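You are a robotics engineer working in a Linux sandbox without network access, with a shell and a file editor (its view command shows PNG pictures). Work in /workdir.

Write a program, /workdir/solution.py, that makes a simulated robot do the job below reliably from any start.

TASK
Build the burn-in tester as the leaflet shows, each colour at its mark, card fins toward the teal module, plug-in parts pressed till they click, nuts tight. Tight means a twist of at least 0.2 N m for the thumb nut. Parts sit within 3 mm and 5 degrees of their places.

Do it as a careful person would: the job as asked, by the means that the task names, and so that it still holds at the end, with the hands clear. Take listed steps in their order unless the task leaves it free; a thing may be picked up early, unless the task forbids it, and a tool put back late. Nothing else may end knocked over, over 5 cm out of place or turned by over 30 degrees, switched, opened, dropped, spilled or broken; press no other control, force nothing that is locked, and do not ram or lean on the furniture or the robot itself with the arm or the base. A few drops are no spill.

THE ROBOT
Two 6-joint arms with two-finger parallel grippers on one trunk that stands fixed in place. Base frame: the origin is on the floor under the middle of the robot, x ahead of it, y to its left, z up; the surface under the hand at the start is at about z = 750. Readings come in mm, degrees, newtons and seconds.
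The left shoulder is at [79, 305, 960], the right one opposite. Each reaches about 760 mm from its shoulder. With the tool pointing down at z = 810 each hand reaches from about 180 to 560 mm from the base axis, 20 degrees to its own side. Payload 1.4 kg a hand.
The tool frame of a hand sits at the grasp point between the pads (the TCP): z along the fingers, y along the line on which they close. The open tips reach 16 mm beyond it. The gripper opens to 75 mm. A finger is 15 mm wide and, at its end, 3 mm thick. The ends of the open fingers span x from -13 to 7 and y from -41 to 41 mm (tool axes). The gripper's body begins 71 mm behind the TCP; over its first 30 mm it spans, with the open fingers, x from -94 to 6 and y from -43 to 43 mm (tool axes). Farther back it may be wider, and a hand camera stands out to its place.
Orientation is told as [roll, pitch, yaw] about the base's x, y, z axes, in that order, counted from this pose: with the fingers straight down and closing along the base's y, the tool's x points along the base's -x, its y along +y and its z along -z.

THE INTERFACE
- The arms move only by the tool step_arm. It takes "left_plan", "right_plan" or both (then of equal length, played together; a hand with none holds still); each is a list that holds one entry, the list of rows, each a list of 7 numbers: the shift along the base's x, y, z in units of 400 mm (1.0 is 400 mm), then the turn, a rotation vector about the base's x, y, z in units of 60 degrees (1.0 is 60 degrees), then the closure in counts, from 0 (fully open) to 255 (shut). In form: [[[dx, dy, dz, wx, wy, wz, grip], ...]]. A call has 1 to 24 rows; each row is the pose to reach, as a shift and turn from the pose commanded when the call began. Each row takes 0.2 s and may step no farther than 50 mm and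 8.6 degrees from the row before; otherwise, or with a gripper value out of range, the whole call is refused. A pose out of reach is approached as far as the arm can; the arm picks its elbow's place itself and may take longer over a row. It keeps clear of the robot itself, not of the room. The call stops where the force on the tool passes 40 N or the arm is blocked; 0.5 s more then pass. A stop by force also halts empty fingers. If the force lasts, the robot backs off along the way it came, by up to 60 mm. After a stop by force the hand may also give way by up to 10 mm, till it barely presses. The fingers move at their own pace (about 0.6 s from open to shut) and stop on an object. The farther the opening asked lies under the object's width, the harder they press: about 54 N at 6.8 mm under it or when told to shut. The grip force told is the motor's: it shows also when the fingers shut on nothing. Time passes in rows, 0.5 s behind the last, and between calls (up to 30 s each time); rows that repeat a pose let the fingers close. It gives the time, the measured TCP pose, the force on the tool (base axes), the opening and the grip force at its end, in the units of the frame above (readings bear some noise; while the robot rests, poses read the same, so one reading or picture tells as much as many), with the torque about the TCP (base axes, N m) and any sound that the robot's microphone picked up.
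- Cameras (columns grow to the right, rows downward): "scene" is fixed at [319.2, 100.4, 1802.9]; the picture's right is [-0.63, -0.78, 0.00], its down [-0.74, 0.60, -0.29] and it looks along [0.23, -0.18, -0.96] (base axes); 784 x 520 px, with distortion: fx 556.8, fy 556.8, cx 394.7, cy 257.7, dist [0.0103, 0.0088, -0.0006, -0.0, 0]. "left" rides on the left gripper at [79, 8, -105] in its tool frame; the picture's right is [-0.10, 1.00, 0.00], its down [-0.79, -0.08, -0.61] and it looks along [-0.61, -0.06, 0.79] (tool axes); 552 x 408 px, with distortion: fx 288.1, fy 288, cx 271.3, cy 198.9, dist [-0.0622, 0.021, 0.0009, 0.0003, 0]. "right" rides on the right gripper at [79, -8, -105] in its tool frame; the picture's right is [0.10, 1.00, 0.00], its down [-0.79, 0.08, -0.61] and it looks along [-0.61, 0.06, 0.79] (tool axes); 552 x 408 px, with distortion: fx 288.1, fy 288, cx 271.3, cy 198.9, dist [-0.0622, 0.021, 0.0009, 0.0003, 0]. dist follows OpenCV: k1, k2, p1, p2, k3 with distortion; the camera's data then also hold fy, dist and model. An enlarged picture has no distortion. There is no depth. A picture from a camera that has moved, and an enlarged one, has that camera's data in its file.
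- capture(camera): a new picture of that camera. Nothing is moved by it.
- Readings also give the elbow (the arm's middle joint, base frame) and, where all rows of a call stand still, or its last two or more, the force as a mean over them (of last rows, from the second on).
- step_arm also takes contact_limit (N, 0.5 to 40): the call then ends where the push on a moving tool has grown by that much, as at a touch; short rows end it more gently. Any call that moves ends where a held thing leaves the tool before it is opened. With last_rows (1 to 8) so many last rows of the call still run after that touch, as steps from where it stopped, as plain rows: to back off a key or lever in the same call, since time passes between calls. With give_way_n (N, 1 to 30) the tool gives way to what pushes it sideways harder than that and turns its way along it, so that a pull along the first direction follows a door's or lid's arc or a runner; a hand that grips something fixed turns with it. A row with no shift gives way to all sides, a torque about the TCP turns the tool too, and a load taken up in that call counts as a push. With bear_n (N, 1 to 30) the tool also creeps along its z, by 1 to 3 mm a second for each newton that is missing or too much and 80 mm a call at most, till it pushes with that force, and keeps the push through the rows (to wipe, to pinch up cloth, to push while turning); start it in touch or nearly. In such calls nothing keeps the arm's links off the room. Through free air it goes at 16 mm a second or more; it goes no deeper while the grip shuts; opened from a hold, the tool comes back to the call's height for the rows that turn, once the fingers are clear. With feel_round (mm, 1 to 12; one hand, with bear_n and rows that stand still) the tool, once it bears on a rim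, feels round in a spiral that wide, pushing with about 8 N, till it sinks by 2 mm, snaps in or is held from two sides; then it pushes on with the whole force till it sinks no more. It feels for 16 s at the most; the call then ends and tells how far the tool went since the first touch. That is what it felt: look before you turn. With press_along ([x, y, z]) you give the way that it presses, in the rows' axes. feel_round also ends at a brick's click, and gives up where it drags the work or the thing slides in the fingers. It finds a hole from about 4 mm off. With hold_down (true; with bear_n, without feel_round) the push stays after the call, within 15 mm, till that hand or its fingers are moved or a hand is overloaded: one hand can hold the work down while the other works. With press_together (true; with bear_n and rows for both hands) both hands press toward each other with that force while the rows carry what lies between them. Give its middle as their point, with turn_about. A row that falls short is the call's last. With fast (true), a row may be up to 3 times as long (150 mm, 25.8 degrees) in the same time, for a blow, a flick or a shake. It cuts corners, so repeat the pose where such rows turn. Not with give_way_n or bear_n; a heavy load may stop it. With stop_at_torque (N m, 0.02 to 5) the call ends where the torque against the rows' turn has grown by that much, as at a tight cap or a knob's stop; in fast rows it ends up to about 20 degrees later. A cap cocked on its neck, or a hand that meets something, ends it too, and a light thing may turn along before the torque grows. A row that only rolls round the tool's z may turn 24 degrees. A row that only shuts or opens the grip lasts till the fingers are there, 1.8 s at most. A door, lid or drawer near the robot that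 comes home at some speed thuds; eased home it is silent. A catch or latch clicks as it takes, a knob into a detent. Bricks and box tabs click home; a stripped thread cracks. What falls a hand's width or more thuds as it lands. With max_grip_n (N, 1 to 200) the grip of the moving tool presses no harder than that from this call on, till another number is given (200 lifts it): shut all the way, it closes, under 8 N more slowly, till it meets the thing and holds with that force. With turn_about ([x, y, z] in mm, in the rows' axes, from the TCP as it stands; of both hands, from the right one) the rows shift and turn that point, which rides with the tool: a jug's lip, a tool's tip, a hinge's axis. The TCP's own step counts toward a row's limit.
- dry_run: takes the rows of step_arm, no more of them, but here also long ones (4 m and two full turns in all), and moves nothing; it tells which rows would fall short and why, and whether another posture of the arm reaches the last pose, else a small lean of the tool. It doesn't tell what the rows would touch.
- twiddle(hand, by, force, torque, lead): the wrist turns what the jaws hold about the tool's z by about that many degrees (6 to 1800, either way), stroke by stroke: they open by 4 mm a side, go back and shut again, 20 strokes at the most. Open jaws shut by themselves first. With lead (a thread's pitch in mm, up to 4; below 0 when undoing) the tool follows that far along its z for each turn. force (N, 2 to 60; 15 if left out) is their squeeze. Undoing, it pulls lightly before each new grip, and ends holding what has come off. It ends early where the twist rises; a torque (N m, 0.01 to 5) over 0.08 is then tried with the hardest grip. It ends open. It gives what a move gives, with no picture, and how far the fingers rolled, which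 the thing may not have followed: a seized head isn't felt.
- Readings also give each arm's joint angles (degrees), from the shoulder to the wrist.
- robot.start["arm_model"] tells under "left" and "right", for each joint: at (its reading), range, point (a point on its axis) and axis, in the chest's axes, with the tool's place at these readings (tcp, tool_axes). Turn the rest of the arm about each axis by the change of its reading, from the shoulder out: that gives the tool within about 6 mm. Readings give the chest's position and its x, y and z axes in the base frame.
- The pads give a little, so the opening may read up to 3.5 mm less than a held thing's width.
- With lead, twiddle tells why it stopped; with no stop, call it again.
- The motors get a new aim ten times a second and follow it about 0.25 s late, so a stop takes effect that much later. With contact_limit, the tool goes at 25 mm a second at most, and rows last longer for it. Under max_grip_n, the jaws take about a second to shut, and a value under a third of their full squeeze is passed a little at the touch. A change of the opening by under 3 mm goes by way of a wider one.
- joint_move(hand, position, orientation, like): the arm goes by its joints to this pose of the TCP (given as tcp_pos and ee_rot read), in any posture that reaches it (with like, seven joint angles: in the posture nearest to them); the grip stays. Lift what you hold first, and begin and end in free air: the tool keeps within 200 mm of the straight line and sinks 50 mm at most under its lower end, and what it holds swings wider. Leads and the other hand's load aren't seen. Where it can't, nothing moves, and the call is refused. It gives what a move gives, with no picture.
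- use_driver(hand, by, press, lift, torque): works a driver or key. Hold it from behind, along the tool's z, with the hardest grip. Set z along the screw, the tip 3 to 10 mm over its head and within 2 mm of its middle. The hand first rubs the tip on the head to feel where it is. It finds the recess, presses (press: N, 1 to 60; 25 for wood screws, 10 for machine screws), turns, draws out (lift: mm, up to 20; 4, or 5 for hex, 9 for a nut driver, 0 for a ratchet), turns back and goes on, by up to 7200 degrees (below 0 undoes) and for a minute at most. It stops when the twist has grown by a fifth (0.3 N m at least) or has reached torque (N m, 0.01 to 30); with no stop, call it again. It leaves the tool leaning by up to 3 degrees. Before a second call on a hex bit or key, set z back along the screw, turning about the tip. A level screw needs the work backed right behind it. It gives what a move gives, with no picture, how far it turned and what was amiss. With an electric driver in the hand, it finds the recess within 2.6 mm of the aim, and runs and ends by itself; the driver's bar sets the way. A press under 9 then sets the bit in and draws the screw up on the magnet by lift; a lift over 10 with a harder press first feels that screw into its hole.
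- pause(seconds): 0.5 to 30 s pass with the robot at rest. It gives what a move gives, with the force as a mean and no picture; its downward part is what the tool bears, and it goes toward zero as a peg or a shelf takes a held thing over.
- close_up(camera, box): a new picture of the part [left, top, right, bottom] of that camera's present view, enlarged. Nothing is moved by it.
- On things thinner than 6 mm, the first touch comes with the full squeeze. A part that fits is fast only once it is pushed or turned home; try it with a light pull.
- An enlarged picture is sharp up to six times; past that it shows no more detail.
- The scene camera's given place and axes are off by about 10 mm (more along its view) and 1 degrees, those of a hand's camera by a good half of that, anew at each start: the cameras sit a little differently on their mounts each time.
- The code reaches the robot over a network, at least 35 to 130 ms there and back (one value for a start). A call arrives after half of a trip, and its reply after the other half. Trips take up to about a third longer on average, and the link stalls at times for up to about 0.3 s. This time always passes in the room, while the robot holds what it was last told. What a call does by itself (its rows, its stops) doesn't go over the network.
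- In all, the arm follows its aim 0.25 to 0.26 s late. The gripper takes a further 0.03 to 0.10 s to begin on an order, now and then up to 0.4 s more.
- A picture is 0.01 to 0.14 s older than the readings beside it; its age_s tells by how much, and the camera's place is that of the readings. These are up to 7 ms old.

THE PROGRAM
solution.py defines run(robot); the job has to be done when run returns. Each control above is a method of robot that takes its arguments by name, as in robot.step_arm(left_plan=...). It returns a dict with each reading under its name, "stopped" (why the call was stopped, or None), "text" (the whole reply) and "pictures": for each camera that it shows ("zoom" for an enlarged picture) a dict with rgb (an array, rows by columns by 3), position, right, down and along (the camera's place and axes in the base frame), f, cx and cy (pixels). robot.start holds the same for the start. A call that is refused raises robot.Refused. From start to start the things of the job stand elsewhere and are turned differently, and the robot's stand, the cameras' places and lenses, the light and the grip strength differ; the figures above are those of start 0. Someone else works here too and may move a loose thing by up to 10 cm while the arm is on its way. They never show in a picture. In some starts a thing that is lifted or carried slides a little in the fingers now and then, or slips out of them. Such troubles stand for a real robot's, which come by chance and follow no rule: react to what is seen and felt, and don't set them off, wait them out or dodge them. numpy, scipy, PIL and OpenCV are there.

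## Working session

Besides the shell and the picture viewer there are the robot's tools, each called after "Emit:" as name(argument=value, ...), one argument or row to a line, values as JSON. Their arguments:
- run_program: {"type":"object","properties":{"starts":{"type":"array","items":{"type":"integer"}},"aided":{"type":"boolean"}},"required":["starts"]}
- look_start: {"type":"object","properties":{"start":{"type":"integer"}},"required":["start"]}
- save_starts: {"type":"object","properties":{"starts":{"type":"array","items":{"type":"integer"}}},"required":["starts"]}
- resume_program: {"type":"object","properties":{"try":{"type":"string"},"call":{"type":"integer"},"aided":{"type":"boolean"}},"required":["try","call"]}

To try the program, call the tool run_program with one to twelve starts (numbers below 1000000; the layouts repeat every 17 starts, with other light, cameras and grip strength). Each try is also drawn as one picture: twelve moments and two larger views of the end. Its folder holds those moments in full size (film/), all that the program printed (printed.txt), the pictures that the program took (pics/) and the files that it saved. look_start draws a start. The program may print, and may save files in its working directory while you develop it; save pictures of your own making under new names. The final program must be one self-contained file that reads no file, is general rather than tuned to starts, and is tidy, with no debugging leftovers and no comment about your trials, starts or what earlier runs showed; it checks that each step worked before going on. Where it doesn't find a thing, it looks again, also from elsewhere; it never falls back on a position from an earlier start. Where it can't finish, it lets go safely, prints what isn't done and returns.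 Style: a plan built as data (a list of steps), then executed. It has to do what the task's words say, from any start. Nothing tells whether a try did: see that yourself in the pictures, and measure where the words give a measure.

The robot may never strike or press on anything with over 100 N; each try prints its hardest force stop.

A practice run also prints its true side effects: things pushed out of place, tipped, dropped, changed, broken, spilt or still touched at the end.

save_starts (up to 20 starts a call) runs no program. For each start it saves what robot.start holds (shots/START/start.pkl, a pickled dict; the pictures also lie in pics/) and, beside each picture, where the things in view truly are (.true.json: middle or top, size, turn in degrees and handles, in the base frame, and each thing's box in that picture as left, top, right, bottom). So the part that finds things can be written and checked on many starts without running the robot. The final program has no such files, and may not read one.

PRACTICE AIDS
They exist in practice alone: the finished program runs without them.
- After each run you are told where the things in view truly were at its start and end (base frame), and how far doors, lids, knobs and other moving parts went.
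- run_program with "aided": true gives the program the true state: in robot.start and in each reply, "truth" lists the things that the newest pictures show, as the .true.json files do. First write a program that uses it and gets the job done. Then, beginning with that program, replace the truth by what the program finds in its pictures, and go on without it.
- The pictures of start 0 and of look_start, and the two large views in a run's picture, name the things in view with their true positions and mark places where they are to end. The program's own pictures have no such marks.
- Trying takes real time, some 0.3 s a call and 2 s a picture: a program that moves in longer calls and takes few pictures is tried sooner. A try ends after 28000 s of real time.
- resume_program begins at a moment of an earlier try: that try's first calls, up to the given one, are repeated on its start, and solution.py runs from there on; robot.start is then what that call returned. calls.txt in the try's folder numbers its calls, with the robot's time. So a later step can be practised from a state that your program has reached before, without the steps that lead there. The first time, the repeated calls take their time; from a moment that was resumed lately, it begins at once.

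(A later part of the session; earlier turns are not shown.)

```bash
cd /workdir; cat src/a_geom.py src/b_track.py src/c_models.py
```

```text
"""Builds the burn-in tester with two arms, a scene camera and two hand cameras.

Lengths are in mm, angles in degrees, poses are 4 x 4 matrices.
"""
import heapq
from collections import namedtuple
from operator import itemgetter

import cv2
import numpy as np
from scipy.spatial.transform import Rotation

cv2.setNumThreads(1)

# ---------------------------------------------------------------- poses

TABLE = 750.0
X, Y, Z = np.eye(3)
DOWN = np.diag([-1.0, 1.0, -1.0])
CUBE = np.mgrid[-1:2:2, -1:2:2, -1:2:2].reshape(3, -1).T


def rot(vector):
    return cv2.Rodrigues(np.radians(np.asarray(vector, float)))[0]


def rotvec(matrix):
    return np.degrees(Rotation.from_matrix(matrix[:3, :3]).as_rotvec())


def pose(place=(0, 0, 0), turn=None):
    out = np.eye(4)
    out[:3, 3] = place
    if turn is not None:
        out[:3, :3] = turn
    return out


def flat(x, y, yaw=0.0, z=TABLE):
    return pose((x, y, z), rot(Z * yaw))


def inv(p):
    return pose(-p[:3, :3].T @ p[:3, 3], p[:3, :3].T)


def apply(p, points):
    return np.asarray(points, float) @ p[:3, :3].T + p[:3, 3]


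def shifted(p, shift):
    return pose(p[:3, 3] + shift, p[:3, :3])


def nudged(p, twist):
    """The pose after a shift and a turn about its own origin, both in the outer axes."""
    return pose(p[:3, 3] + twist[:3], rot(twist[3:]) @ p[:3, :3])


def between(a, b):
    """The twist that nudges a into b."""
    return np.r_[b[:3, 3] - a[:3, 3], rotvec(b[:3, :3] @ a[:3, :3].T)]


def steps(a, b, count):
    """So many evenly spaced poses that lead from a to b."""
    twist = between(a, b)
    return [nudged(a, twist * (k + 1) / count) for k in range(count)]


def yaw_of(p):
    return np.degrees(np.arctan2(p[1, 0] - p[0, 1], p[0, 0] + p[1, 1]))


def lean_of(p):
    return np.degrees(np.arccos(np.clip(p[2, 2], -1, 1)))


def wrap(angle, period=360.0):
    return (angle + period / 2) % period - period / 2


def norm(v):
    return float(np.linalg.norm(v))


def lever(axes, point):
    """The twist about a point that unit shifts along and turns about the axes of a pose make."""
    out = np.kron(np.eye(2), axes[:3, :3])
    out[:3, 3:] = np.radians(np.cross(axes[:3, :3].T, point - axes[:3, 3])).T
    return out


def scatter(spread, place=None, axes=None):
    """The covariance of a pose that is uncertain by spread along and about its own or the given axes."""
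    root = np.diag(np.maximum(spread, 0.01))
    if place is not None:
        root = lever(place if axes is None else axes, place[:3, 3]) @ root
    return root @ root.T


def aim(yaw, tilt):
    """Tool axes with a level closing line and the fingers tilted away from the hand camera."""
    return rot(Z * yaw) @ rot(-Y * tilt) @ DOWN


# ---------------------------------------------------------------- shapes and edge fitting

COLOURS = {
    'wood': (222, 190, 145), 'pcb': (35, 120, 70), 'black': (42, 42, 46), 'navy': (45, 72, 120),
    'steel': (170, 175, 182), 'post': (105, 130, 115), 'gold': (225, 215, 150), 'brass': (195, 168, 65),
    'teal': (45, 155, 145), 'grey': (125, 125, 135), 'blue': (45, 75, 190), 'purple': (135, 60, 175),
    'red': (210, 55, 65), 'yellow': (225, 195, 45), 'green': (55, 175, 85), 'white': (225, 228, 228),
    'orange': (228, 125, 50), 'finger': (50, 50, 52), 'card': (45, 45, 40), 'hole': (30, 28, 25)}
SWELLING = 0.2  # by how much a thing's outline may differ from its model all round
PAINTS = list(COLOURS)
PALETTE = np.array(list(COLOURS.values()), np.float32)


def box(paint, x, y, z):
    return paint, -1, (x[0], y[0], z[0]), (x[1], y[1], z[1])


def block(paint, x, y, length, width, z):
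    return box(paint, (x - length / 2, x + length / 2), (y - width / 2, y + width / 2), z)


def rod(paint, axis, middle, radius, span):
    lo, hi = np.array(middle, float) - radius, np.array(middle, float) + radius
    lo[axis], hi[axis] = span
    return paint, axis, lo, hi


def frame(paint, x, y, length, width, wall, z):
    """Four walls round a pocket; length and width are the outer ones."""
    return ([block(paint, x + s * (length - wall) / 2, y, wall, width, z) for s in (-1, 1)]
            + [block(paint, x, y + s * (width - wall) / 2, length - 2 * wall, wall, z) for s in (-1, 1)])


class Shape:
    """A rigid thing made of boxes and rods along its axes, with points spread over their edges."""

    def __init__(self, solids, spacing=2.0):
        self.paint = np.array([PAINTS.index(s[0]) for s in solids])
        self.axis = np.array([s[1] for s in solids])
        self.lo = np.array([s[2] for s in solids], np.float32)
        self.hi = np.array([s[3] for s in solids], np.float32)
        self.low, self.high = self.lo.min(0), self.hi.max(0)
        self.middle = (self.low + self.high) / 2.0
        self.corners = np.array([[(self.low, self.high)[i >> k & 1][k] for k in range(3)] for i in range(8)])
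        self.spacing = spacing
        edges = [e for i in range(len(solids)) for e in self._edges(i)]
        self.points, self.ways, self.owner = self._stack(edges)

    @staticmethod
    def _stack(edges):
        return (np.concatenate([p for p, _, _ in edges]),
                np.concatenate([np.broadcast_to(w, p.shape) for p, w, _ in edges]),
                np.concatenate([np.full(len(p), i) for p, _, i in edges]))

    def _line(self, i, k, point):
        length = self.hi[i, k] - self.lo[i, k]
        count = int(length / self.spacing + 0.3)
        points = np.tile(np.asarray(point, float), (count, 1))
        points[:, k] = self.lo[i, k] + length * (np.arange(count) + 1) / (count + 1)
        return points, np.eye(3)[k], i

    def _edges(self, i):
        lo, hi, k = self.lo[i], self.hi[i], self.axis[i]
        thin = hi - lo < 0.3
        if k < 0:
            for k in range(3):
                a, b = (k + 1) % 3, (k + 2) % 3
                for u in (hi[a], lo[a])[:2 - thin[a]]:
                    for v in (hi[b], lo[b])[:2 - thin[b]]:
                        yield self._line(i, k, u * np.eye(3)[a] + v * np.eye(3)[b])
            return
        a, b = np.eye(3)[(k + 1) % 3], np.eye(3)[(k + 2) % 3]
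        radius = (hi - lo) @ a / 2
        count = max(8, int(2 * np.pi * radius / self.spacing))
        angle = np.arange(count)[:, None] * 2 * np.pi / count
        for end in (hi[k], lo[k])[:2 - thin[k]]:
            points = (lo + hi) / 2 + radius * (np.cos(angle) * a + np.sin(angle) * b)
            points[:, k] = end
            yield points, np.cos(angle) * b - np.sin(angle) * a, i

    def outline(self, eye):
        """The fixed edge points together with the rods' silhouettes as seen from eye."""
        edges = []
        for i in np.nonzero(self.axis >= 0)[0]:
            k = self.axis[i]
            middle = (self.lo[i] + self.hi[i]) / 2
            side = np.cross(np.eye(3)[k], eye - middle)
            side *= (self.hi[i] - self.lo[i])[(k + 1) % 3] / 2 / max(norm(side), 1e-6)
            edges += [self._line(i, k, middle + side), self._line(i, k, middle - side)]
        if not edges:
            return self.points, self.ways, self.owner
        return tuple(np.concatenate(p) for p in zip((self.points, self.ways, self.owner), self._stack(edges)))

    def edges(self, view, place, others):
        return Edges(view, self, place, others)

    def cast(self, eye, rays):
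        """Distance, solid and face (0 to 2: normal axis, 3: round) that each ray meets first."""
        eye, rays = eye.astype(np.float32), rays.astype(np.float32)
        slope = 1 / np.where(np.abs(rays) < 1e-7, np.float32(1e-7), rays)
        a, b = (self.low - eye) * slope, (self.high - eye) * slope
        near = np.nonzero(np.minimum(a, b).max(1) <= np.maximum(a, b).min(1))[0]
        depth = np.full(len(rays), np.inf, np.float32)
        solid, face = np.zeros((2, len(rays)), int)
        if not len(near):
            return depth, solid, face
        rays, slope = rays[near], slope[near]
        a = (self.lo - eye).T[:, None, :] * slope.T[:, :, None]
        b = (self.hi - eye).T[:, None, :] * slope.T[:, :, None]
        enters, leave = np.minimum(a, b), np.maximum(a, b).min(0)
        enter = enters.max(0)
        for i in np.nonzero(self.axis >= 0)[0]:
            across = [(self.axis[i] + 1) % 3, (self.axis[i] + 2) % 3]
            radius = (self.hi[i] - self.lo[i])[across[0]] / 2
            off, way = (eye - (self.lo[i] + self.hi[i]) / 2)[across], rays[:, across]
            square = (way * way).sum(1) + 1e-9
            mid = -(way @ off) / square
            room = (radius ** 2 - ((off + way * mid[:, None]) ** 2).sum(1)) / square
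            half = np.sqrt(np.maximum(room, 0))
            enter[:, i] = np.where(room > 0, np.maximum(enter[:, i], mid - half), np.inf)
            leave[:, i] = np.minimum(leave[:, i], mid + half)
        enter[(enter > leave) | (enter < 0)] = np.inf
        first, rows = enter.argmin(1), np.arange(len(near))
        planes = enters[:, rows, first]
        depth[near], solid[near] = enter[rows, first], first
        face[near] = np.where(depth[near] > planes.max(0) + 1e-3, 3, planes.argmax(0))
        return depth, solid, face


class View:
    """A picture without distortion and the pose of its camera (x right, y down, z along)."""

    def __init__(self, picture):
        image = np.asarray(picture['rgb'])
        self.f, self.centre = float(picture['f']), np.array([picture['cx'], picture['cy']], float)
        if picture.get('dist') is not None:
            cx, cy = self.centre
            seen = np.array([[self.f, 0, cx], [0, picture.get('fy', self.f), cy], [0, 0, 1]])
            ideal = np.array([[self.f, 0, cx], [0, self.f, cy], [0, 0, 1]])
            maps = cv2.initUndistortRectifyMap(seen, np.asarray(picture['dist'], float), None, ideal,
                                               image.shape[1::-1], cv2.CV_32FC1)
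            image = cv2.remap(image, *maps, cv2.INTER_CUBIC, borderMode=cv2.BORDER_REPLICATE)
        self.rgb = image
        self.size = np.array(image.shape[1::-1])
        self.smooth = cv2.GaussianBlur(image.astype(np.float32), (0, 0), 0.7)
        u, _, v = np.linalg.svd(np.array([picture['right'], picture['down'], picture['along']], float).T)
        self.pose = pose(picture['position'], u @ v)
        self.blind = np.zeros(image.shape[:2], np.uint8)

    def project(self, points):
        local = apply(inv(self.pose), points)
        return local[..., :2] / np.maximum(local[..., 2:], 1.0) * self.f + self.centre

    def rays(self, pixels):
        rays = np.c_[(np.reshape(pixels, (-1, 2)) - self.centre) / self.f, np.ones(np.size(pixels) // 2)]
        return rays / np.linalg.norm(rays, axis=1)[:, None] @ self.pose[:3, :3].T

    def on_plane(self, pixels, z):
        rays = self.rays(pixels)
        return self.pose[:3, 3] + rays * ((z - self.pose[2, 3]) / rays[:, 2])[:, None]

    def sees(self, pixels, margin=3):
        inside = np.all((pixels > margin) & (pixels < self.size - 1 - margin), axis=-1)
        u, v = np.moveaxis(np.clip(pixels, 0, self.size - 1).astype(int), -1, 0)
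        return inside & (self.blind[v, u] == 0)

    def sample(self, pixels):
        pixels = pixels.astype(np.float32)
        return cv2.remap(self.smooth, pixels[..., 0], pixels[..., 1], cv2.INTER_LINEAR,
                         borderMode=cv2.BORDER_REPLICATE)

    def trace(self, pixels, bodies):
        """Distance, body (-1: the table), solid and shade (paint * 4 + face) behind each pixel."""
        rays = self.rays(pixels)
        depth = np.full(len(rays), 1e5)
        body, solid, shade = np.full(len(rays), -1), np.zeros(len(rays), int), np.full(len(rays), 2)
        for k, (shape, place) in enumerate(bodies):
            back = inv(place)
            d, s, f = shape.cast(apply(back, self.pose[:3, 3]), rays @ back[:3, :3].T)
            hit = d < depth
            depth[hit], body[hit], solid[hit], shade[hit] = d[hit], k, s[hit], (shape.paint[s] * 4 + f)[hit]
        return depth, body, solid, shade


class Edges:
    """The edges of a placed shape that one view shows, with the colour step expected across each."""

    def __init__(self, view, shape, place, others=(), limit=900):
        self.view = view
        points, ways, owner = shape.outline(apply(inv(place), view.pose[:3, 3]))
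        keep = np.nonzero(view.sees(view.project(apply(place, points)), 6))[0]
        if len(keep) > 3 * limit:
            keep = np.sort(np.random.default_rng(0).choice(keep, 3 * limit, replace=False))
        self.index, self.points, self.ways, owner = keep, points[keep], ways[keep], owner[keep]
        self.count = 0
        if not len(keep):
            return
        pixels, normals = self.locate(place)
        distance = np.linalg.norm(apply(place, self.points) - view.pose[:3, 3], axis=1)
        sides = np.concatenate([pixels - 1.2 * normals, pixels + 1.2 * normals])
        depth, body, solid, shade = (a.reshape(2, -1) for a in view.trace(sides, [(shape, place), *others]))
        slack = 0.6 + 5 * distance / view.f
        mine = (body == 0) & (solid == owner) & (np.abs(depth - distance) < slack)
        painted = shade[0] // 4 != shade[1] // 4
        good = mine.any(0) & (depth > distance - slack).all(0) & (shade[0] != shade[1])
        self.index, self.points, self.ways = keep[good], self.points[good], self.ways[good]
        self.shade, self.painted, self.count = shade[:, good], painted[good], int(good.sum())
        self.step = PALETTE[self.shade[1] // 4] - PALETTE[self.shade[0] // 4]
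        self.swelling = (((body[0] == 0) * 1.0 - (body[1] == 0)) * view.f / distance)[good]

    def locate(self, place):
        pixels = self.view.project(apply(place, self.points))
        along = self.view.project(apply(place, self.points + 0.1 * self.ways)) - pixels
        along /= np.linalg.norm(along, axis=1)[:, None] + 1e-9
        return pixels, along[:, ::-1] * (1, -1)

    def learn_colours(self, place):
        """Replaces the nominal colour steps by those that the picture shows beside the edges."""
        pixels, normals = self.locate(place)
        seen = self.view.sample(np.array([pixels - 2 * normals, pixels + 2 * normals]))
        pair = self.shade.min(0) * 1000 + self.shade.max(0)
        sign = np.where(self.shade[0] < self.shade[1], 1, -1)[:, None]
        for key in np.unique(pair):
            rows = pair == key
            if rows.sum() >= 4:
                step = np.median(((seen[1] - seen[0]) * sign)[rows], axis=0) * sign[rows]
                self.step[rows] = 0.25 * self.step[rows] + 0.75 * step

    def response(self, place, reach):
        """How well the expected step shows at each whole-pixel offset along each edge's normal."""
        pixels, normals = self.locate(place)
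        offsets = np.arange(-reach - 2, reach + 3)
        line = pixels[:, None] + offsets[:, None] * normals[:, None]
        aside = normals[:, None, ::-1] * (1.3, -1.3)
        profile = sum(self.view.sample(line + k * aside) for k in (-1, 0, 1)) / 3
        change = profile[:, 2:] - profile[:, :-2]
        way = self.step / (np.linalg.norm(self.step, axis=1)[:, None] + 1e-3)
        forward = np.einsum('nsc,nc->ns', change, way)
        astray = np.linalg.norm(change - forward[..., None] * way[:, None], axis=2)
        vague = np.linalg.norm(self.step, axis=1)[:, None] < 8
        return pixels, normals, np.where(vague, np.linalg.norm(change, axis=2), forward - 0.3 * astray)

    def measure(self, place, reach):
        """Offset in pixels from each edge to its match, and the match's weight."""
        pixels, normals, score = self.response(place, reach)
        inner = score[:, 1:-1]
        peaks = (inner >= score[:, :-2]) & (inner >= score[:, 2:])
        offsets = np.arange(-reach, reach + 1)
        best = (np.sqrt(np.maximum(inner, 0)) * peaks * np.exp(-0.6 * (offsets / reach) ** 2)).argmax(1)
        rows = np.arange(self.count)
        a, b, c = score[rows, best], score[rows, best + 1], score[rows, best + 2]
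        offset = offsets[best] + np.clip(0.5 * (a - c) / np.minimum(a - 2 * b + c, -1e-3), -0.6, 0.6)
        weight = np.clip((b - 4) / 25, 0, 1) * peaks[rows, best] * np.where(self.painted, 1, 0.4)
        return pixels, normals, offset, weight

    def slopes(self, place, normals):
        """Pixels along the normals for each mm and degree of a nudge of the shape."""
        view = self.view
        world = apply(place, self.points)
        local = apply(inv(view.pose), world)
        push = np.c_[normals, -(normals * local[:, :2]).sum(1) / local[:, 2]] * (view.f / local[:, 2:])
        push = push @ view.pose[:3, :3].T
        return np.c_[push, np.radians(np.cross(world - place[:3, 3], push))]

    def best_shift(self, place, reach):
        """The shift in the picture, up to reach pixels, under which the edges match best."""
        _, normals, score = self.response(place, int(1.42 * reach) + 1)
        score = np.clip(score, 0, 45)[self.painted][::1 + self.count // 400]
        normals = normals[self.painted][::1 + self.count // 400]
        grid = np.mgrid[-reach:reach + 1, -reach:reach + 1].reshape(2, -1).T
        column = np.rint(normals @ grid.T).astype(int) + score.shape[1] // 2
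        total = np.take_along_axis(score, column, 1).sum(0) * (1 - 0.12 * (grid ** 2).sum(1) / reach ** 2)
        return grid[total.argmax()]


class Fit:
    """A fitted pose, the share of the edges that matched, their number and the pose's information."""

    def __init__(self, place, share=0.0, count=0, information=None):
        self.pose, self.share, self.count, self.information = place, share, count, information


def fit_shape(views, shape, guess, covariance, others=(), search=0, reaches=(6, 4, 3, 2), start=None):
    """Fits a shape to its edges in the views, held to the guess by its covariance."""
    prior = np.linalg.inv(covariance)
    place = guess if start is None else start
    swollen = np.diag([0] * 6 + [SWELLING ** -2.0])
    swollen[:6, :6] = prior
    if search:
        edges = shape.edges(views[0], place, others)
        if edges.count < 8 or edges.painted.sum() < 6:
            return Fit(guess)
        shift = edges.best_shift(place, int(search))
        normals = edges.locate(place)[1]
        slopes = edges.slopes(place, normals) * np.sqrt(20 / edges.count)
        wanted = normals @ shift * np.sqrt(20 / edges.count)
        place = nudged(place, np.linalg.solve(slopes.T @ slopes + prior, slopes.T @ wanted))
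    for turn, reach in enumerate(reaches):
        if turn in (0, len(reaches) - 2):
            found = [e for e in (shape.edges(v, place, others) for v in views) if e.count]
            if sum(e.count for e in found) < 8:
                return Fit(guess)
            for edges in found if turn else ():
                edges.learn_colours(place)
        matches = [e.measure(place, reach) for e in found]
        slopes = np.concatenate([np.c_[e.slopes(place, m[1]), e.swelling] for e, m in zip(found, matches)])
        offset, weight = (np.concatenate([m[k] for m in matches]) for k in (2, 3))
        gone, twist = np.r_[between(guess, place), 0], np.zeros(7)
        for scale in np.geomspace(reach, max(0.6, reach / 5), 5):
            trust = weight / (1 + ((offset - slopes @ twist) / scale) ** 2) ** 1.5
            information = slopes.T @ (slopes * trust[:, None]) / (1 + trust.sum() / 150)
            pull = slopes.T @ (offset * trust) / (1 + trust.sum() / 150)
            twist = np.linalg.solve(information + swollen, pull - swollen @ gone)
        place = nudged(place, twist[:6])
    information = information[:6, :6] - np.outer(information[6, :6], information[6, :6]) / (information + swollen)[6, 6]
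    painted = np.concatenate([e.painted & (np.linalg.norm(e.step, axis=1) > 20) for e in found])
    matched = (np.abs(offset - slopes @ twist) < 1.3) & (weight > 0.15) & painted
    return Fit(place, matched.sum() / max(painted.sum(), 1), int(matched.sum()), information)


def search_shape(views, shape, guess, covariance, others=(), good=0.7, tries=12):
    """Fits a shape from starts scattered round the guess until one matches well."""
    rng, spread = np.random.default_rng(len(shape.points)), np.sqrt(np.diag(covariance))
    scale = views[0].f / norm(apply(guess, shape.middle) - views[0].pose[:3, 3])
    blur = scale * (spread[:3].max() + np.radians(spread[3:].max()) * norm(shape.high - shape.low) / 4)
    reaches = [r for r in (12, 9, 6, 4, 3, 2) if r < max(5, 2.5 * blur)]
    best = Fit(guess)
    for turn in range(tries):
        start = nudged(guess, rng.multivariate_normal(np.zeros(6), covariance) * (turn > 1))
        search = min(70, (2.5 if turn != 1 else 6) * blur + 2) if turn or blur > 3 else 0
        fit = fit_shape(views, shape, guess, 4 * covariance, others, search, reaches, start)
        best = max(best, fit, key=lambda f: f.share * min(1, f.count / 40))
        if best.share > good:
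            break
    return fit_shape(views, shape, guess, 4 * covariance, others, 0, (3, 2, 2), best.pose) if best.count else best


# ---------------------------------------------------------------- the kit

PCB, POST_TOP, STUD_TOP = 13.6, 79.6, 99.0
ROW = 26.0 * np.arange(2, -3, -1)
POSTS = ((12.0, 79.0), (12.0, -79.0))
CARD_PAINTS = ('red', 'yellow', 'green', 'white', 'orange')
FUSE_PAINTS = ('purple', 'orange', 'orange', 'purple', 'orange')
MODULE_PAINTS = ('grey', 'teal')


def chassis_shape(cards=CARD_PAINTS, fuses=FUSE_PAINTS, modules=MODULE_PAINTS):
    """Origin on the table under the middle, x toward the fan sockets; the marks run from +y to -y."""
    film = (PCB, PCB + 0.05)
    solids = [block('steel', 0, 0, 177, 258, (4, 13)), block('pcb', 0, 0, 172.6, 252, (13, PCB))]
    solids += [box('navy', x, (-64, 64), (PCB, 46.75)) for x in ((-24.7, -21.7), (46.3, 49.3))]
    for side, (x, y), mark in zip((1, -1), POSTS, modules):
        solids += [rod('gold', 2, (end, side * 122, 0), 2.5, film) for end in (-82, 82)]
        solids += frame('black', 58, side * 106, 19, 25, 1.8, (PCB, 19.3))
        solids += frame('black', -45, side * 106, 45, 25, 2, (PCB, 19.1))
        solids += frame('navy', 71, side * 36, 22.2, 66.8, 2.7, (PCB, 29.5))
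        solids += [rod('post', 2, (x, y, 0), 5.5, (PCB, POST_TOP)), rod('steel', 2, (x, y, 0), 2.8, (POST_TOP, STUD_TOP)),
                   block(mark, -74.5, side * 106, 6, 24, film)]
    for tooth in zip([*(ROW + 1.5), -64], [64, *(ROW - 1.5)]):
        solids += [box('navy', x, tooth, (PCB, 48.3)) for x in ((-21.7, -18), (42.3, 46.3))]
    for y, card, fuse in zip(ROW, cards, fuses):
        solids += frame('black', 12, y, 53.3, 6.5, 2.2, (PCB, 20.7)) + frame('black', -57.7, y, 8.2, 22.1, 2.6, (PCB, 21.2))
        solids += [rod(card, 0, (0, y, 34.5), 6, (-24.75, -24.7)), block(fuse, -65.5, y, 6, 16, film)]
    return Shape(solids)


def module_shape(paint):
    return Shape([block(paint, 0, 0, 52, 29.9, (5.5, 25.5)), block('black', 0, 0, 40, 20, (0, 5.5))], 1.5)


def relay_shape():
    return Shape([block('blue', 0, 0, 21, 27.9, (5.5, 33.5)), block('black', 0, 0, 14.2, 20.2, (0, 5.5))], 1.2)


def fan_shape():
    return Shape([block('black', 0, 0, 15, 60, (0, 60))], 1.5)


def card_shape(paint):
    """The fins stand out toward -y."""
    return Shape([block(paint, 0, 0, 47.6, 11.7, (52.7, 64)), block('card', 0, 0, 66, 1.6, (7.5, 53.3)),
                  block('card', 0, 0, 48, 1.6, (0, 7.5)), box('grey', (-13, 13), (-7, -0.8), (20, 43.4))], 1.5)


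def fuse_shape(paint):
    return Shape([block(paint, 0, 0, 5.1, 18.8, (7.2, 19))] + [block('steel', 0, y, 0.8, 5.2, (0, 7.2)) for y in (-4.7, 4.7)], 0.8)


def bar_shape():
    return Shape([block('steel', 0, 0, 22, 180, (0, 9))] + [rod('hole', 2, (0, y, 0), 3.4, (9, 9.05)) for _, y in POSTS], 1.5)


def nut_shape():
    return Shape([rod('brass', 2, (0, 0, 0), 12.55, (4, 14)), rod('brass', 2, (0, 0, 0), 7, (0, 4)),
                  rod('hole', 2, (0, 0, 0), 3.5, (14, 14.05))], 1.0)


def rack_shape():
    return Shape([block('black', 0, 0, 80, 170, (0, 4))]
                 + [s for k in range(-2, 3) for s in frame('black', 0, 32 * k, 73.4, 9, 3, (4, 20))])


def fan_tray_shape():
    return Shape([block('black', 0, 0, 44, 176, (0, 4))] + [s for y in (-48, 48) for s in frame('black', 0, y, 22, 67, 2.7, (4, 15))])


def fuse_strip_shape():
    return Shape([block('black', 0, 0, 30, 180, (0, 3.7))] + [block('black', 0, 36 * k, 8.6, 23, (3.7, 11.2)) for k in range(-2, 3)], 1.5)


def bar_rest_shape():
    return Shape([block('black', 0, 0, 36, 130, (0, 4))] + [block('black', 0, y, 28, 6, (4, 12)) for y in (-50, 50)])


class Thing:
    """A rigid thing and where it is believed to be."""

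    def __init__(self, name, shape, place):
        self.name, self.shape, self.pose, self.holder = name, shape, place, None

    @property
    def body(self):
        return self.shape, self.pose

    def corners(self, margin=0.0):
        return apply(self.pose, self.shape.middle + CUBE * ((self.shape.high - self.shape.low) / 2 + margin))
```

```bash
cd /workdir; cat src/d_kin.py src/e_hand.py src/f_arm.py
```

```text
# ---------------------------------------------------------------- kinematics

JOINTS = [0, 1, 3, 4, 5, 6]


class Chain:
    """Forward and closed-form inverse kinematics of one arm."""

    def __init__(self, model, chest):
        self.at = np.array(model['at'])[JOINTS]
        self.range = np.array(model['range'])[JOINTS]
        self.points = np.array(model['point'])[JOINTS] + chest
        self.axes = np.array(model['axis'])[JOINTS]
        self.axes /= np.linalg.norm(self.axes, axis=1)[:, None]
        u, _, v = np.linalg.svd(np.array(model['tool_axes']).T)
        self.tool = pose(np.array(model['tcp']) + chest, u @ v)
        tool, points, axes = self.forward([0, 0, 90, 0, 90, 0])
        self.base, self.shoulder = points[0, :2], np.array([points[1, 0] - points[0, 0], points[1, 2]])
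        self.upper = points[2, 2] - points[1, 2]
        forearm = (points[3] - points[2])[[0, 2]]
        self.lower, self.kink = norm(forearm), np.degrees(np.arctan2(forearm[1], forearm[0]))
        self.wrist = points[4, 0] - points[3, 0]
        self.wrist_in_tool = apply(inv(tool), (points[4, 0], points[3, 1], points[3, 2]))
        self.signs = np.sign([axes[0, 2], axes[4, 2], axes[5, 0]])

    def forward(self, angles):
        """The tool's pose, and a point on and the direction of each joint's axis."""
        turn, shift = np.eye(3), np.zeros(3)
        points, axes = np.zeros((2, 6, 3))
        for i in range(6):
            points[i], axes[i] = turn @ self.points[i] + shift, turn @ self.axes[i]
            turn = turn @ rot(self.axes[i] * (angles[i] - self.at[i]))
            shift = points[i] - turn @ self.points[i]
        return pose(shift, turn) @ self.tool, points, axes

    def wrist_angles(self, tool):
        """Heading of the arm's plane, and the tool's pitch, swing and roll relative to it."""
        centre = apply(tool, self.wrist_in_tool)
        heading = np.degrees(np.arctan2(centre[1] - self.base[1], centre[0] - self.base[0]))
        local = rot(-Z * heading) @ tool[:3, :3]
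        pitch = np.degrees(np.arctan2(-local[2, 2], local[0, 2]))
        swing = np.degrees(np.arcsin(np.clip(local[1, 2], -1, 1)))
        rest = rot(-Z * swing) @ rot(-Y * pitch) @ local
        return heading, pitch, swing, np.degrees(np.arctan2(rest[2, 1], rest[1, 1]))

    def polar(self, tool):
        """Radius, bearing and height of the TCP about the shoulder, then the wrist's angles."""
        dx, dy = tool[:2, 3] - self.base
        return np.array([np.hypot(dx, dy), np.arctan2(dy, dx), tool[2, 3], *self.wrist_angles(tool)])

    def from_polar(self, values):
        radius, bearing, height, heading, pitch, swing, roll = values
        turn = rot(Z * heading) @ rot(Y * pitch) @ rot(Z * swing) @ rot(X * roll) @ rot(Y * 90)
        return pose((*(self.base + radius * np.array([np.cos(bearing), np.sin(bearing)])), height), turn)

    def margin(self, angles):
        return 4 * min((angles - self.range[:, 0]).min(), (self.range[:, 1] - angles).min())

    def inverse(self, tool):
        """Joint angles, and the room left (mm of stretch or of joint travel; negative: unreachable)."""
        centre = apply(tool, self.wrist_in_tool)
        heading, pitch, swing, roll = self.wrist_angles(tool)
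        out = norm(centre[:2] - self.base) - self.shoulder[0] - self.wrist * np.cos(np.radians(pitch))
        up = centre[2] - self.shoulder[1] + self.wrist * np.sin(np.radians(pitch))
        span = np.hypot(out, up)
        bend = np.arccos(np.clip((span ** 2 - self.upper ** 2 - self.lower ** 2) / (2 * self.upper * self.lower), -1, 1))
        lift = np.degrees(np.arctan2(out, up) - np.arctan2(self.lower * np.sin(bend), self.upper + self.lower * np.cos(bend)))
        elbow = np.degrees(bend) + self.kink
        angles = np.array([heading * self.signs[0], lift, elbow, pitch - lift - elbow + 90,
                           90 + swing * self.signs[1], roll * self.signs[2]])
        return angles, min(self.upper + self.lower - span, self.margin(angles))

    def jacobian(self, angles, point=None):
        """Twist of the tool (at point) for one degree of each joint."""
        tool, points, axes = self.forward(angles)
        point = tool[:3, 3] if point is None else point
        return np.r_[np.radians(np.cross(axes, point - points)).T, axes.T]



# ---------------------------------------------------------------- the gripper

OPEN, TIP = 75.0, 16.0
PAD = np.array([0.0, 0.0, 8.0])
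FINGER = np.array([(16, -4, 2.5), (3, -15.5, 5.2), (-8, -22.5, 7.3), (-45, -46, 22.7), (-72, -62, 34)])  # z, far x, thickness
FINGER_OUTLINE = (((6, 3.46, 13.5), (6, 7.08, -5.9), 24, 1), ((6, 8.08, -10.9), (6, 22.66, -45), 14, 1),
                  ((6, 0.7, 15.8), (6, 1.5, 15.8), 6, 1), ((-4.74, 0, 15), (-15.5, 0, 2.77), 14, -1),
                  ((-17.5, 0, 0.27), (-32.8, 0, -25), 10, -1))


def finger_sections(gap, side, heights):
    """Corners of one finger's cross-sections, in the tool's frame."""
    far, thick = (np.interp(heights, FINGER[::-1, 0], FINGER[::-1, k]) for k in (1, 2))
    return np.array([[(x, side * (gap / 2 + y), z) for x in (a, 6) for y in (0, t)] for z, a, t in zip(heights, far, thick)])


def gripper_outlines(gap):
    """Convex pieces of the gripper that the hand camera sees."""
    pieces = [np.array([(x, y, z) for x in (-94, 7) for y in (-gap / 2 - 36, gap / 2 + 36) for z in (-62, -100)])]
    for side in (1, -1):
        sections = finger_sections(gap, side, FINGER[:, 0])
        pieces += [sections[k:k + 2].reshape(-1, 3) for k in range(len(sections) - 1)]
    return pieces


def gripper_points(gap, camera):
    """Points over the fingers, the body, the wrist and the hand camera, in the tool's frame."""
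    points = []
    for side in (1, -1):
        for a, b, c, d in finger_sections(gap, side, np.r_[16:-10:-4, -14:-72:-7]):
            count = int((c[0] - a[0]) / 5) + 2
            points += [np.linspace(a, c, count), np.linspace(b, d, count), [(c + d) / 2]]
    wide = max(43, gap / 2 + 34)
    points.append(np.mgrid[-94:6:11j, -wide:wide:13j, -71:-101:3j].reshape(3, -1).T)
    ring = 38 * np.array([(np.cos(a), np.sin(a), 0) for a in np.arange(16) * np.pi / 8])
    points += [ring + (-44, 0, z) for z in (-120, -150, -180, -210, -250)]
    lens = camera[:3, 3] - 10 * camera[:3, 2]
    points += [apply(camera, np.mgrid[-13:13:4j, -13:13:4j, -24:2:4j].reshape(3, -1).T), np.linspace(lens, (-10, 0, -125), 12)]
    return np.concatenate(points)


def clearance(points, bodies):
    """The least distance from the points to the table and the bodies; negative inside them."""
    least = points[:, 2].min() - TABLE
    for shape, place in bodies:
        local = apply(inv(place), points)
        near = local[np.all((local > shape.low - 25) & (local < shape.high + 25), axis=1)][:, None]
        if len(near):
            outside = np.maximum(shape.lo - near, near - shape.hi)
            least = min(least, (np.linalg.norm(np.maximum(outside, 0), axis=2) + np.minimum(outside.max(2), 0)).min())
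    return float(least)


class FingerEdges(Edges):
    """The dark fingers' outline against what lies behind them."""

    def __init__(self, view, place):
        points, ways = [], []
        for side in (1, -1):
            for a, b, count, sense in FINGER_OUTLINE[:5 if view.gap > 60 else 3]:
                a, b = (np.add(p, (0, view.gap / 2, 0)) * (1, side, 1) for p in (a, b))
                points.append(np.linspace(a, b, count))
                ways.append(np.tile((b - a) / norm(b - a) * side * sense, (count, 1)))
        points, ways = np.concatenate(points), np.concatenate(ways)
        keep = view.sees(view.project(apply(place, points)), 6)
        self.view, self.points, self.ways, self.count = view, points[keep], ways[keep], int(keep.sum())
        self.painted, self.step = np.ones(self.count, bool), np.full((self.count, 3), 100.0)
        self.swelling = np.zeros(self.count)

    def learn_colours(self, place):
        """The fingers are darker than nearly everything, so the nominal step stays."""


class Fingers:
    @staticmethod
    def edges(view, place, others):
        return FingerEdges(view, place)


# ---------------------------------------------------------------- one arm

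BASE, OFFSETS, MOUNT, SLACK = slice(0, 6), slice(6, 12), slice(12, 18), slice(18, 24)
SAFE_HEIGHT = TABLE + 122
STRIDE = 38.0
FRICTION = np.array([0.17, 0.35, 0.27, 0.25, 0.28, 0.22])  # degrees by which a moving joint trails its command
STIFFNESS = np.array([1400, 1400, 1400, 180, 180, 180])  # N mm per degree
ERROR_SPREAD = np.r_[3, 3, 4, 0.2, 0.2, 0.2, 1, 2, 3, 4, 4, 4, 2, 2, 2, 0.8, 0.8, 0.8, 0.8, 0.8, 0.8, 0.15, 0.15, 0.15]


class Trouble(Exception):
    """A step did not work out."""


class Arm:
    """One arm and its camera. Its pose is that of the real fingers: the reading plus the estimated errors."""

    def __init__(self, robot, side):
        self.robot, self.side = robot, side
        self.chain = Chain(robot.start['arm_model'][side], np.array([0, 0, 960.0]))
        self.errors = np.zeros(len(ERROR_SPREAD))
        self.travelled, self.clicks = 0.0, 0
        self.reading = None
        self.take(robot.start)
        self.command, (self.aimed, self.lead, self.bias) = self.reading, np.zeros((3, 6))
        self.opening, self.held, self.in_hand = self.gap, None, None
        self.lens = View(robot.start['pictures'][side])
        self.given_camera = inv(self.reading) @ self.lens.pose
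        self.camera = self.given_camera

    def take(self, reply):
        turn = Rotation.from_euler('xyz', reply[self.side + '_ee_rot'], degrees=True).as_matrix()
        before, self.reading = self.reading, pose(reply[self.side + '_tcp_pos'], turn @ DOWN)
        if before is not None:
            self.travelled += norm(between(before, self.reading) * (1, 1, 1, 3, 3, 3))
        self.gap = reply[self.side + '_finger_gap']
        self.force = np.array(reply[self.side + '_contact_force'])
        self.text = reply.get('text', '')
        self.clicks += 'snap' in self.text

    def _base(self):
        return nudged(pose((*self.chain.base, 960)), self.errors[BASE]) @ pose((*-self.chain.base, -960))

    def _bent(self, tool, offsets):
        angles = self.chain.inverse(tool)[0]
        return self.chain.forward(angles + offsets)[0] @ inv(self.chain.forward(angles)[0]) @ tool

    def real(self, reading):
        tool = self._base() @ self._bent(reading, self.errors[OFFSETS]) @ nudged(np.eye(4), self.errors[MOUNT])
        return nudged(tool, self.errors[SLACK])

    def nominal(self, tool):
        """The pose that a faultless arm would have at the joint angles of this real pose."""
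        return inv(self._base()) @ nudged(tool, -self.errors[SLACK]) @ inv(nudged(np.eye(4), self.errors[MOUNT]))

    def reading_for(self, tool):
        return self._bent(self.nominal(tool), -self.errors[OFFSETS])

    @property
    def pose(self):
        return self.real(self.reading)

    def room(self, tool):
        tool = self.nominal(tool)
        angles, room = self.chain.inverse(tool)
        return min(room, self.chain.margin(angles - self.errors[OFFSETS]))

    def sensitivity(self, point):
        """How the hand's pose, taken about a point, changes with each of the errors."""
        tool, angles = self.pose, self.chain.inverse(self.reading)[0] + self.errors[OFFSETS]
        return np.hstack([lever(pose((*self.chain.base, 960)), point), self.chain.jacobian(angles, point),
                          lever(tool, point), lever(pose(tool[:3, 3]), point)])

    def commands(self, path, stride, turn=7.0, bearing=(0, 0, 0)):
        """Poses to command that lead through the path in spite of the joints' friction, bearing with a force."""
        last, commands = self.reading, []
        self.aimed = self.chain.inverse(last)[0]
        for goal in map(self.reading_for, path):
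            twist = between(last, goal)
            count = max(1, int(np.ceil(max(norm(twist[:3]) / stride, norm(twist[3:]) / turn))))
            for row in steps(last, goal, count):
                angles = self.chain.inverse(row)[0]
                self.lead, self.aimed = np.clip(self.lead + 2 * (angles - self.aimed), -FRICTION, FRICTION), angles
                commands.append(self.strained(row, bearing))
            last = goal
        return commands

    def strained(self, reading, force):
        """The command under which the soft joints, held at the reading, bear on the pads with the force."""
        levers = self.chain.jacobian(self.chain.inverse(reading)[0], apply(reading, PAD))[:3]
        return self._bent(reading, self.bias + self.lead + np.degrees(levers.T @ force) / STIFFNESS)

    def learn_bias(self):
        """Takes the miss of a move through free air into later commands."""
        miss = self.aimed - self.chain.inverse(self.reading)[0]
        if np.abs(miss).max() < 2:
            self.bias = np.clip(self.bias + 0.6 * miss, -1.2, 1.2)

    def encode(self, commands):
        closure = float(np.clip(255 * (1 - self.opening / OPEN), 0, 255))
        return [[[*map(float, between(self.command, c) / (400, 400, 400, 60, 60, 60)), closure] for c in commands]]

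    def move(self, *path, stride=STRIDE, free=True, force=None, **options):
        """Follows the path in straight lines and ends bearing with the force; false if cut short."""
        if force is None:
            return move_together({self: path}, stride, free, **options)
        commands = self.commands(path, stride)
        return play({self: commands + steps(commands[-1], self.strained(self.reading_for(path[-1]), force), 2)}, **options)

    def push(self, force, goal=None):
        reading = self.reading if goal is None else self.reading_for(goal)
        return play({self: steps(self.command, self.strained(reading, force), 3)})

    def roll(self, path, opening, turn, bearing=(0, 0, 0), **options):
        """Opens or shuts the fingers, then follows a path that mainly turns, by so many degrees a row."""
        self.opening = opening
        return play({self: [self.command, *self.commands(path, STRIDE, turn + 2, bearing)]}, fast=turn > 7, **options)

    def relax(self):
        """Takes the strain off the hand where it is."""
        self.lead = np.zeros(6)
        self.push(np.zeros(3))

    def grip(self, opening, **options):
        self.opening = opening
        return play({self: [self.command]}, **options)

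    def sweep(self, start, goal):
        """Poses from start to goal that swing round the shoulder with evenly turning wrist joints."""
        ends = np.array([self.chain.polar(p) for p in (start, goal)])
        change, twist = ends[1] - ends[0], between(start, goal)
        count = 1 + int(max(norm(twist[:3]) / 33, norm(twist[3:]) / 6, np.abs(change[3:]).max() / 7))
        return [self.chain.from_polar(ends[0] + change * (k + 1) / count) for k in range(count)]

    def eased(self, tool, room=10):
        """The pose tipped, or else drawn in, as little as it takes to lie well within reach."""
        outward = np.r_[tool[:2, 3] - self.chain.base, 0] / norm(tool[:2, 3] - self.chain.base)
        for draw in range(0, 200, 15):
            for tip in sorted(range(-30, 31, 2), key=abs):
                eased = nudged(tool, np.r_[-draw * outward, tip * np.cross(outward, Z)])
                if self.room(eased) >= room:
                    return eased
        return tool

    def raised(self, tool):
        """The pose lifted till the hand and what it holds clear everything on the bench."""
        points = gripper_points(max(self.opening, self.gap), self.camera)
        if self.held:
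            points = np.r_[points, apply(self.in_hand, self.held.shape.corners)]
        eased = tool
        for _ in range(3):
            lift = SAFE_HEIGHT - apply(eased, points)[:, 2].min()
            tool = shifted(tool, Z * max(0.0, lift))
            eased = self.eased(tool)
        return eased

    def travel(self, goal):
        """Up, across and down to the goal."""
        start, end = self.raised(self.pose), self.raised(goal)
        if not self.move(start, *map(self.raised, self.sweep(start, end)), end, goal):
            raise Trouble(f'the {self.side} arm was stopped on its way')

    def settle(self, goal, way, within=0.8, tries=3):
        """Arrives at the goal in short steps along the way, and again from there if it misses."""
        for _ in range(tries):
            self.move(shifted(goal, -way), shifted(goal, -way / 2), stride=10)
            self.move(goal)
            if norm(between(self.pose, goal)[:3] * (1, 1, 0.4)) < within:
                break

    def look(self, points=None, zoom=3.0):
        """A picture from the hand camera, enlarged round the points, with the gripper blanked out."""
        if points is None:
            picture = self.robot.capture(camera=self.side)['pictures'][self.side]
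        else:
            self.lens.pose = self.pose @ self.camera
            picture = enlarge(self.robot, self.side, self.lens, points, zoom)
        view = View(picture)
        self.reading = view.pose @ inv(self.given_camera)
        view.pose, view.gap = self.camera, self.gap
        for piece in gripper_outlines(self.gap):
            cv2.fillConvexPoly(view.blind, cv2.convexHull(np.rint(view.project(piece)).astype(np.int32)), 1)
        view.blind = cv2.dilate(view.blind, np.ones((2 * int(2 + view.f / 300) + 1,) * 2, np.uint8))
        view.pose = self.pose @ self.camera
        return view

    def find_fingers(self):
        """Measures where the camera sits by the fingers' outline at two openings; true if it matched."""
        views, self.camera = [], self.given_camera
        for opening in (40.0, OPEN):
            self.grip(opening)
            view = self.look(apply(self.pose, [(6, y, z) for y in (-62, 62) for z in (-25, 30)]))
            view.pose, view.blind = self.given_camera, view.blind * 0
            views.insert(0, view)
        fits = [fit_shape(views[::turn], Fingers, np.eye(4), scatter((10, 10, 10, 0.4, 0.3, 0.4)), (), 60, (12, 8, 5, 3, 2),
                          pose(depth * self.given_camera[:3, 2])) for turn in (1, -1) for depth in (0, -10, 10, -20, 20)]
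        best = max(fits, key=lambda fit: fit.share)
        self.camera = inv(best.pose) @ self.given_camera
        log(self.side, 'fingers', best.share, between(np.eye(4), best.pose))
        return best.share > 0.7


def play(commands, **options):
    """Sends each arm's commands, all arms together; false if a call was cut short."""
    rows = {arm: [] for arm in commands}
    for arm, poses in commands.items():
        for last, goal in zip([arm.command, *poses], poses):
            twist = between(last, goal)
            count = 1 + int(max(norm(twist[:3]) / 48, norm(twist[3:]) / 8.3) / (3 if options.get('fast') else 1))
            rows[arm] += steps(last, goal, count)
    count = max(map(len, rows.values()))
    for first in range(0, count, 24):
        parts = {arm: (r + r[-1:] * (count - len(r)))[first:first + 24] for arm, r in rows.items()}
        reply = next(iter(rows)).robot.step_arm(**{arm.side + '_plan': arm.encode(p) for arm, p in parts.items()}, **options)
        short = bool(reply['stopped']) or 'out of reach' in reply['text']
        for arm, part in parts.items():
            arm.take(reply)
            arm.command = arm.reading if short else part[-1]
        if short:
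            return False
    return True


def move_together(paths, stride=STRIDE, free=True, **options):
    """Leads each arm through its path; free says that nothing is touched on the way."""
    arrived = play({arm: arm.commands(path, stride) for arm, path in paths.items()}, **options)
    for arm in paths if arrived and free else ():
        arm.learn_bias()
    return arrived


def enlarge(robot, camera, whole, points, zoom):
    """A close-up of the camera's whole view that holds the points, enlarged by zoom at the most."""
    size, pixels = whole.size, whole.project(points)
    low, high = np.clip(pixels.min(0), 0, size), np.clip(pixels.max(0), 0, size)
    half = size * np.clip(((high - low) / size).max(), 1 / zoom, 1) / 2
    middle = np.clip((low + high) / 2, half, size - half)
    return robot.close_up(camera=camera, box=[int(v) for v in (*(middle - half), *(middle + half))])['pictures']['zoom']
```

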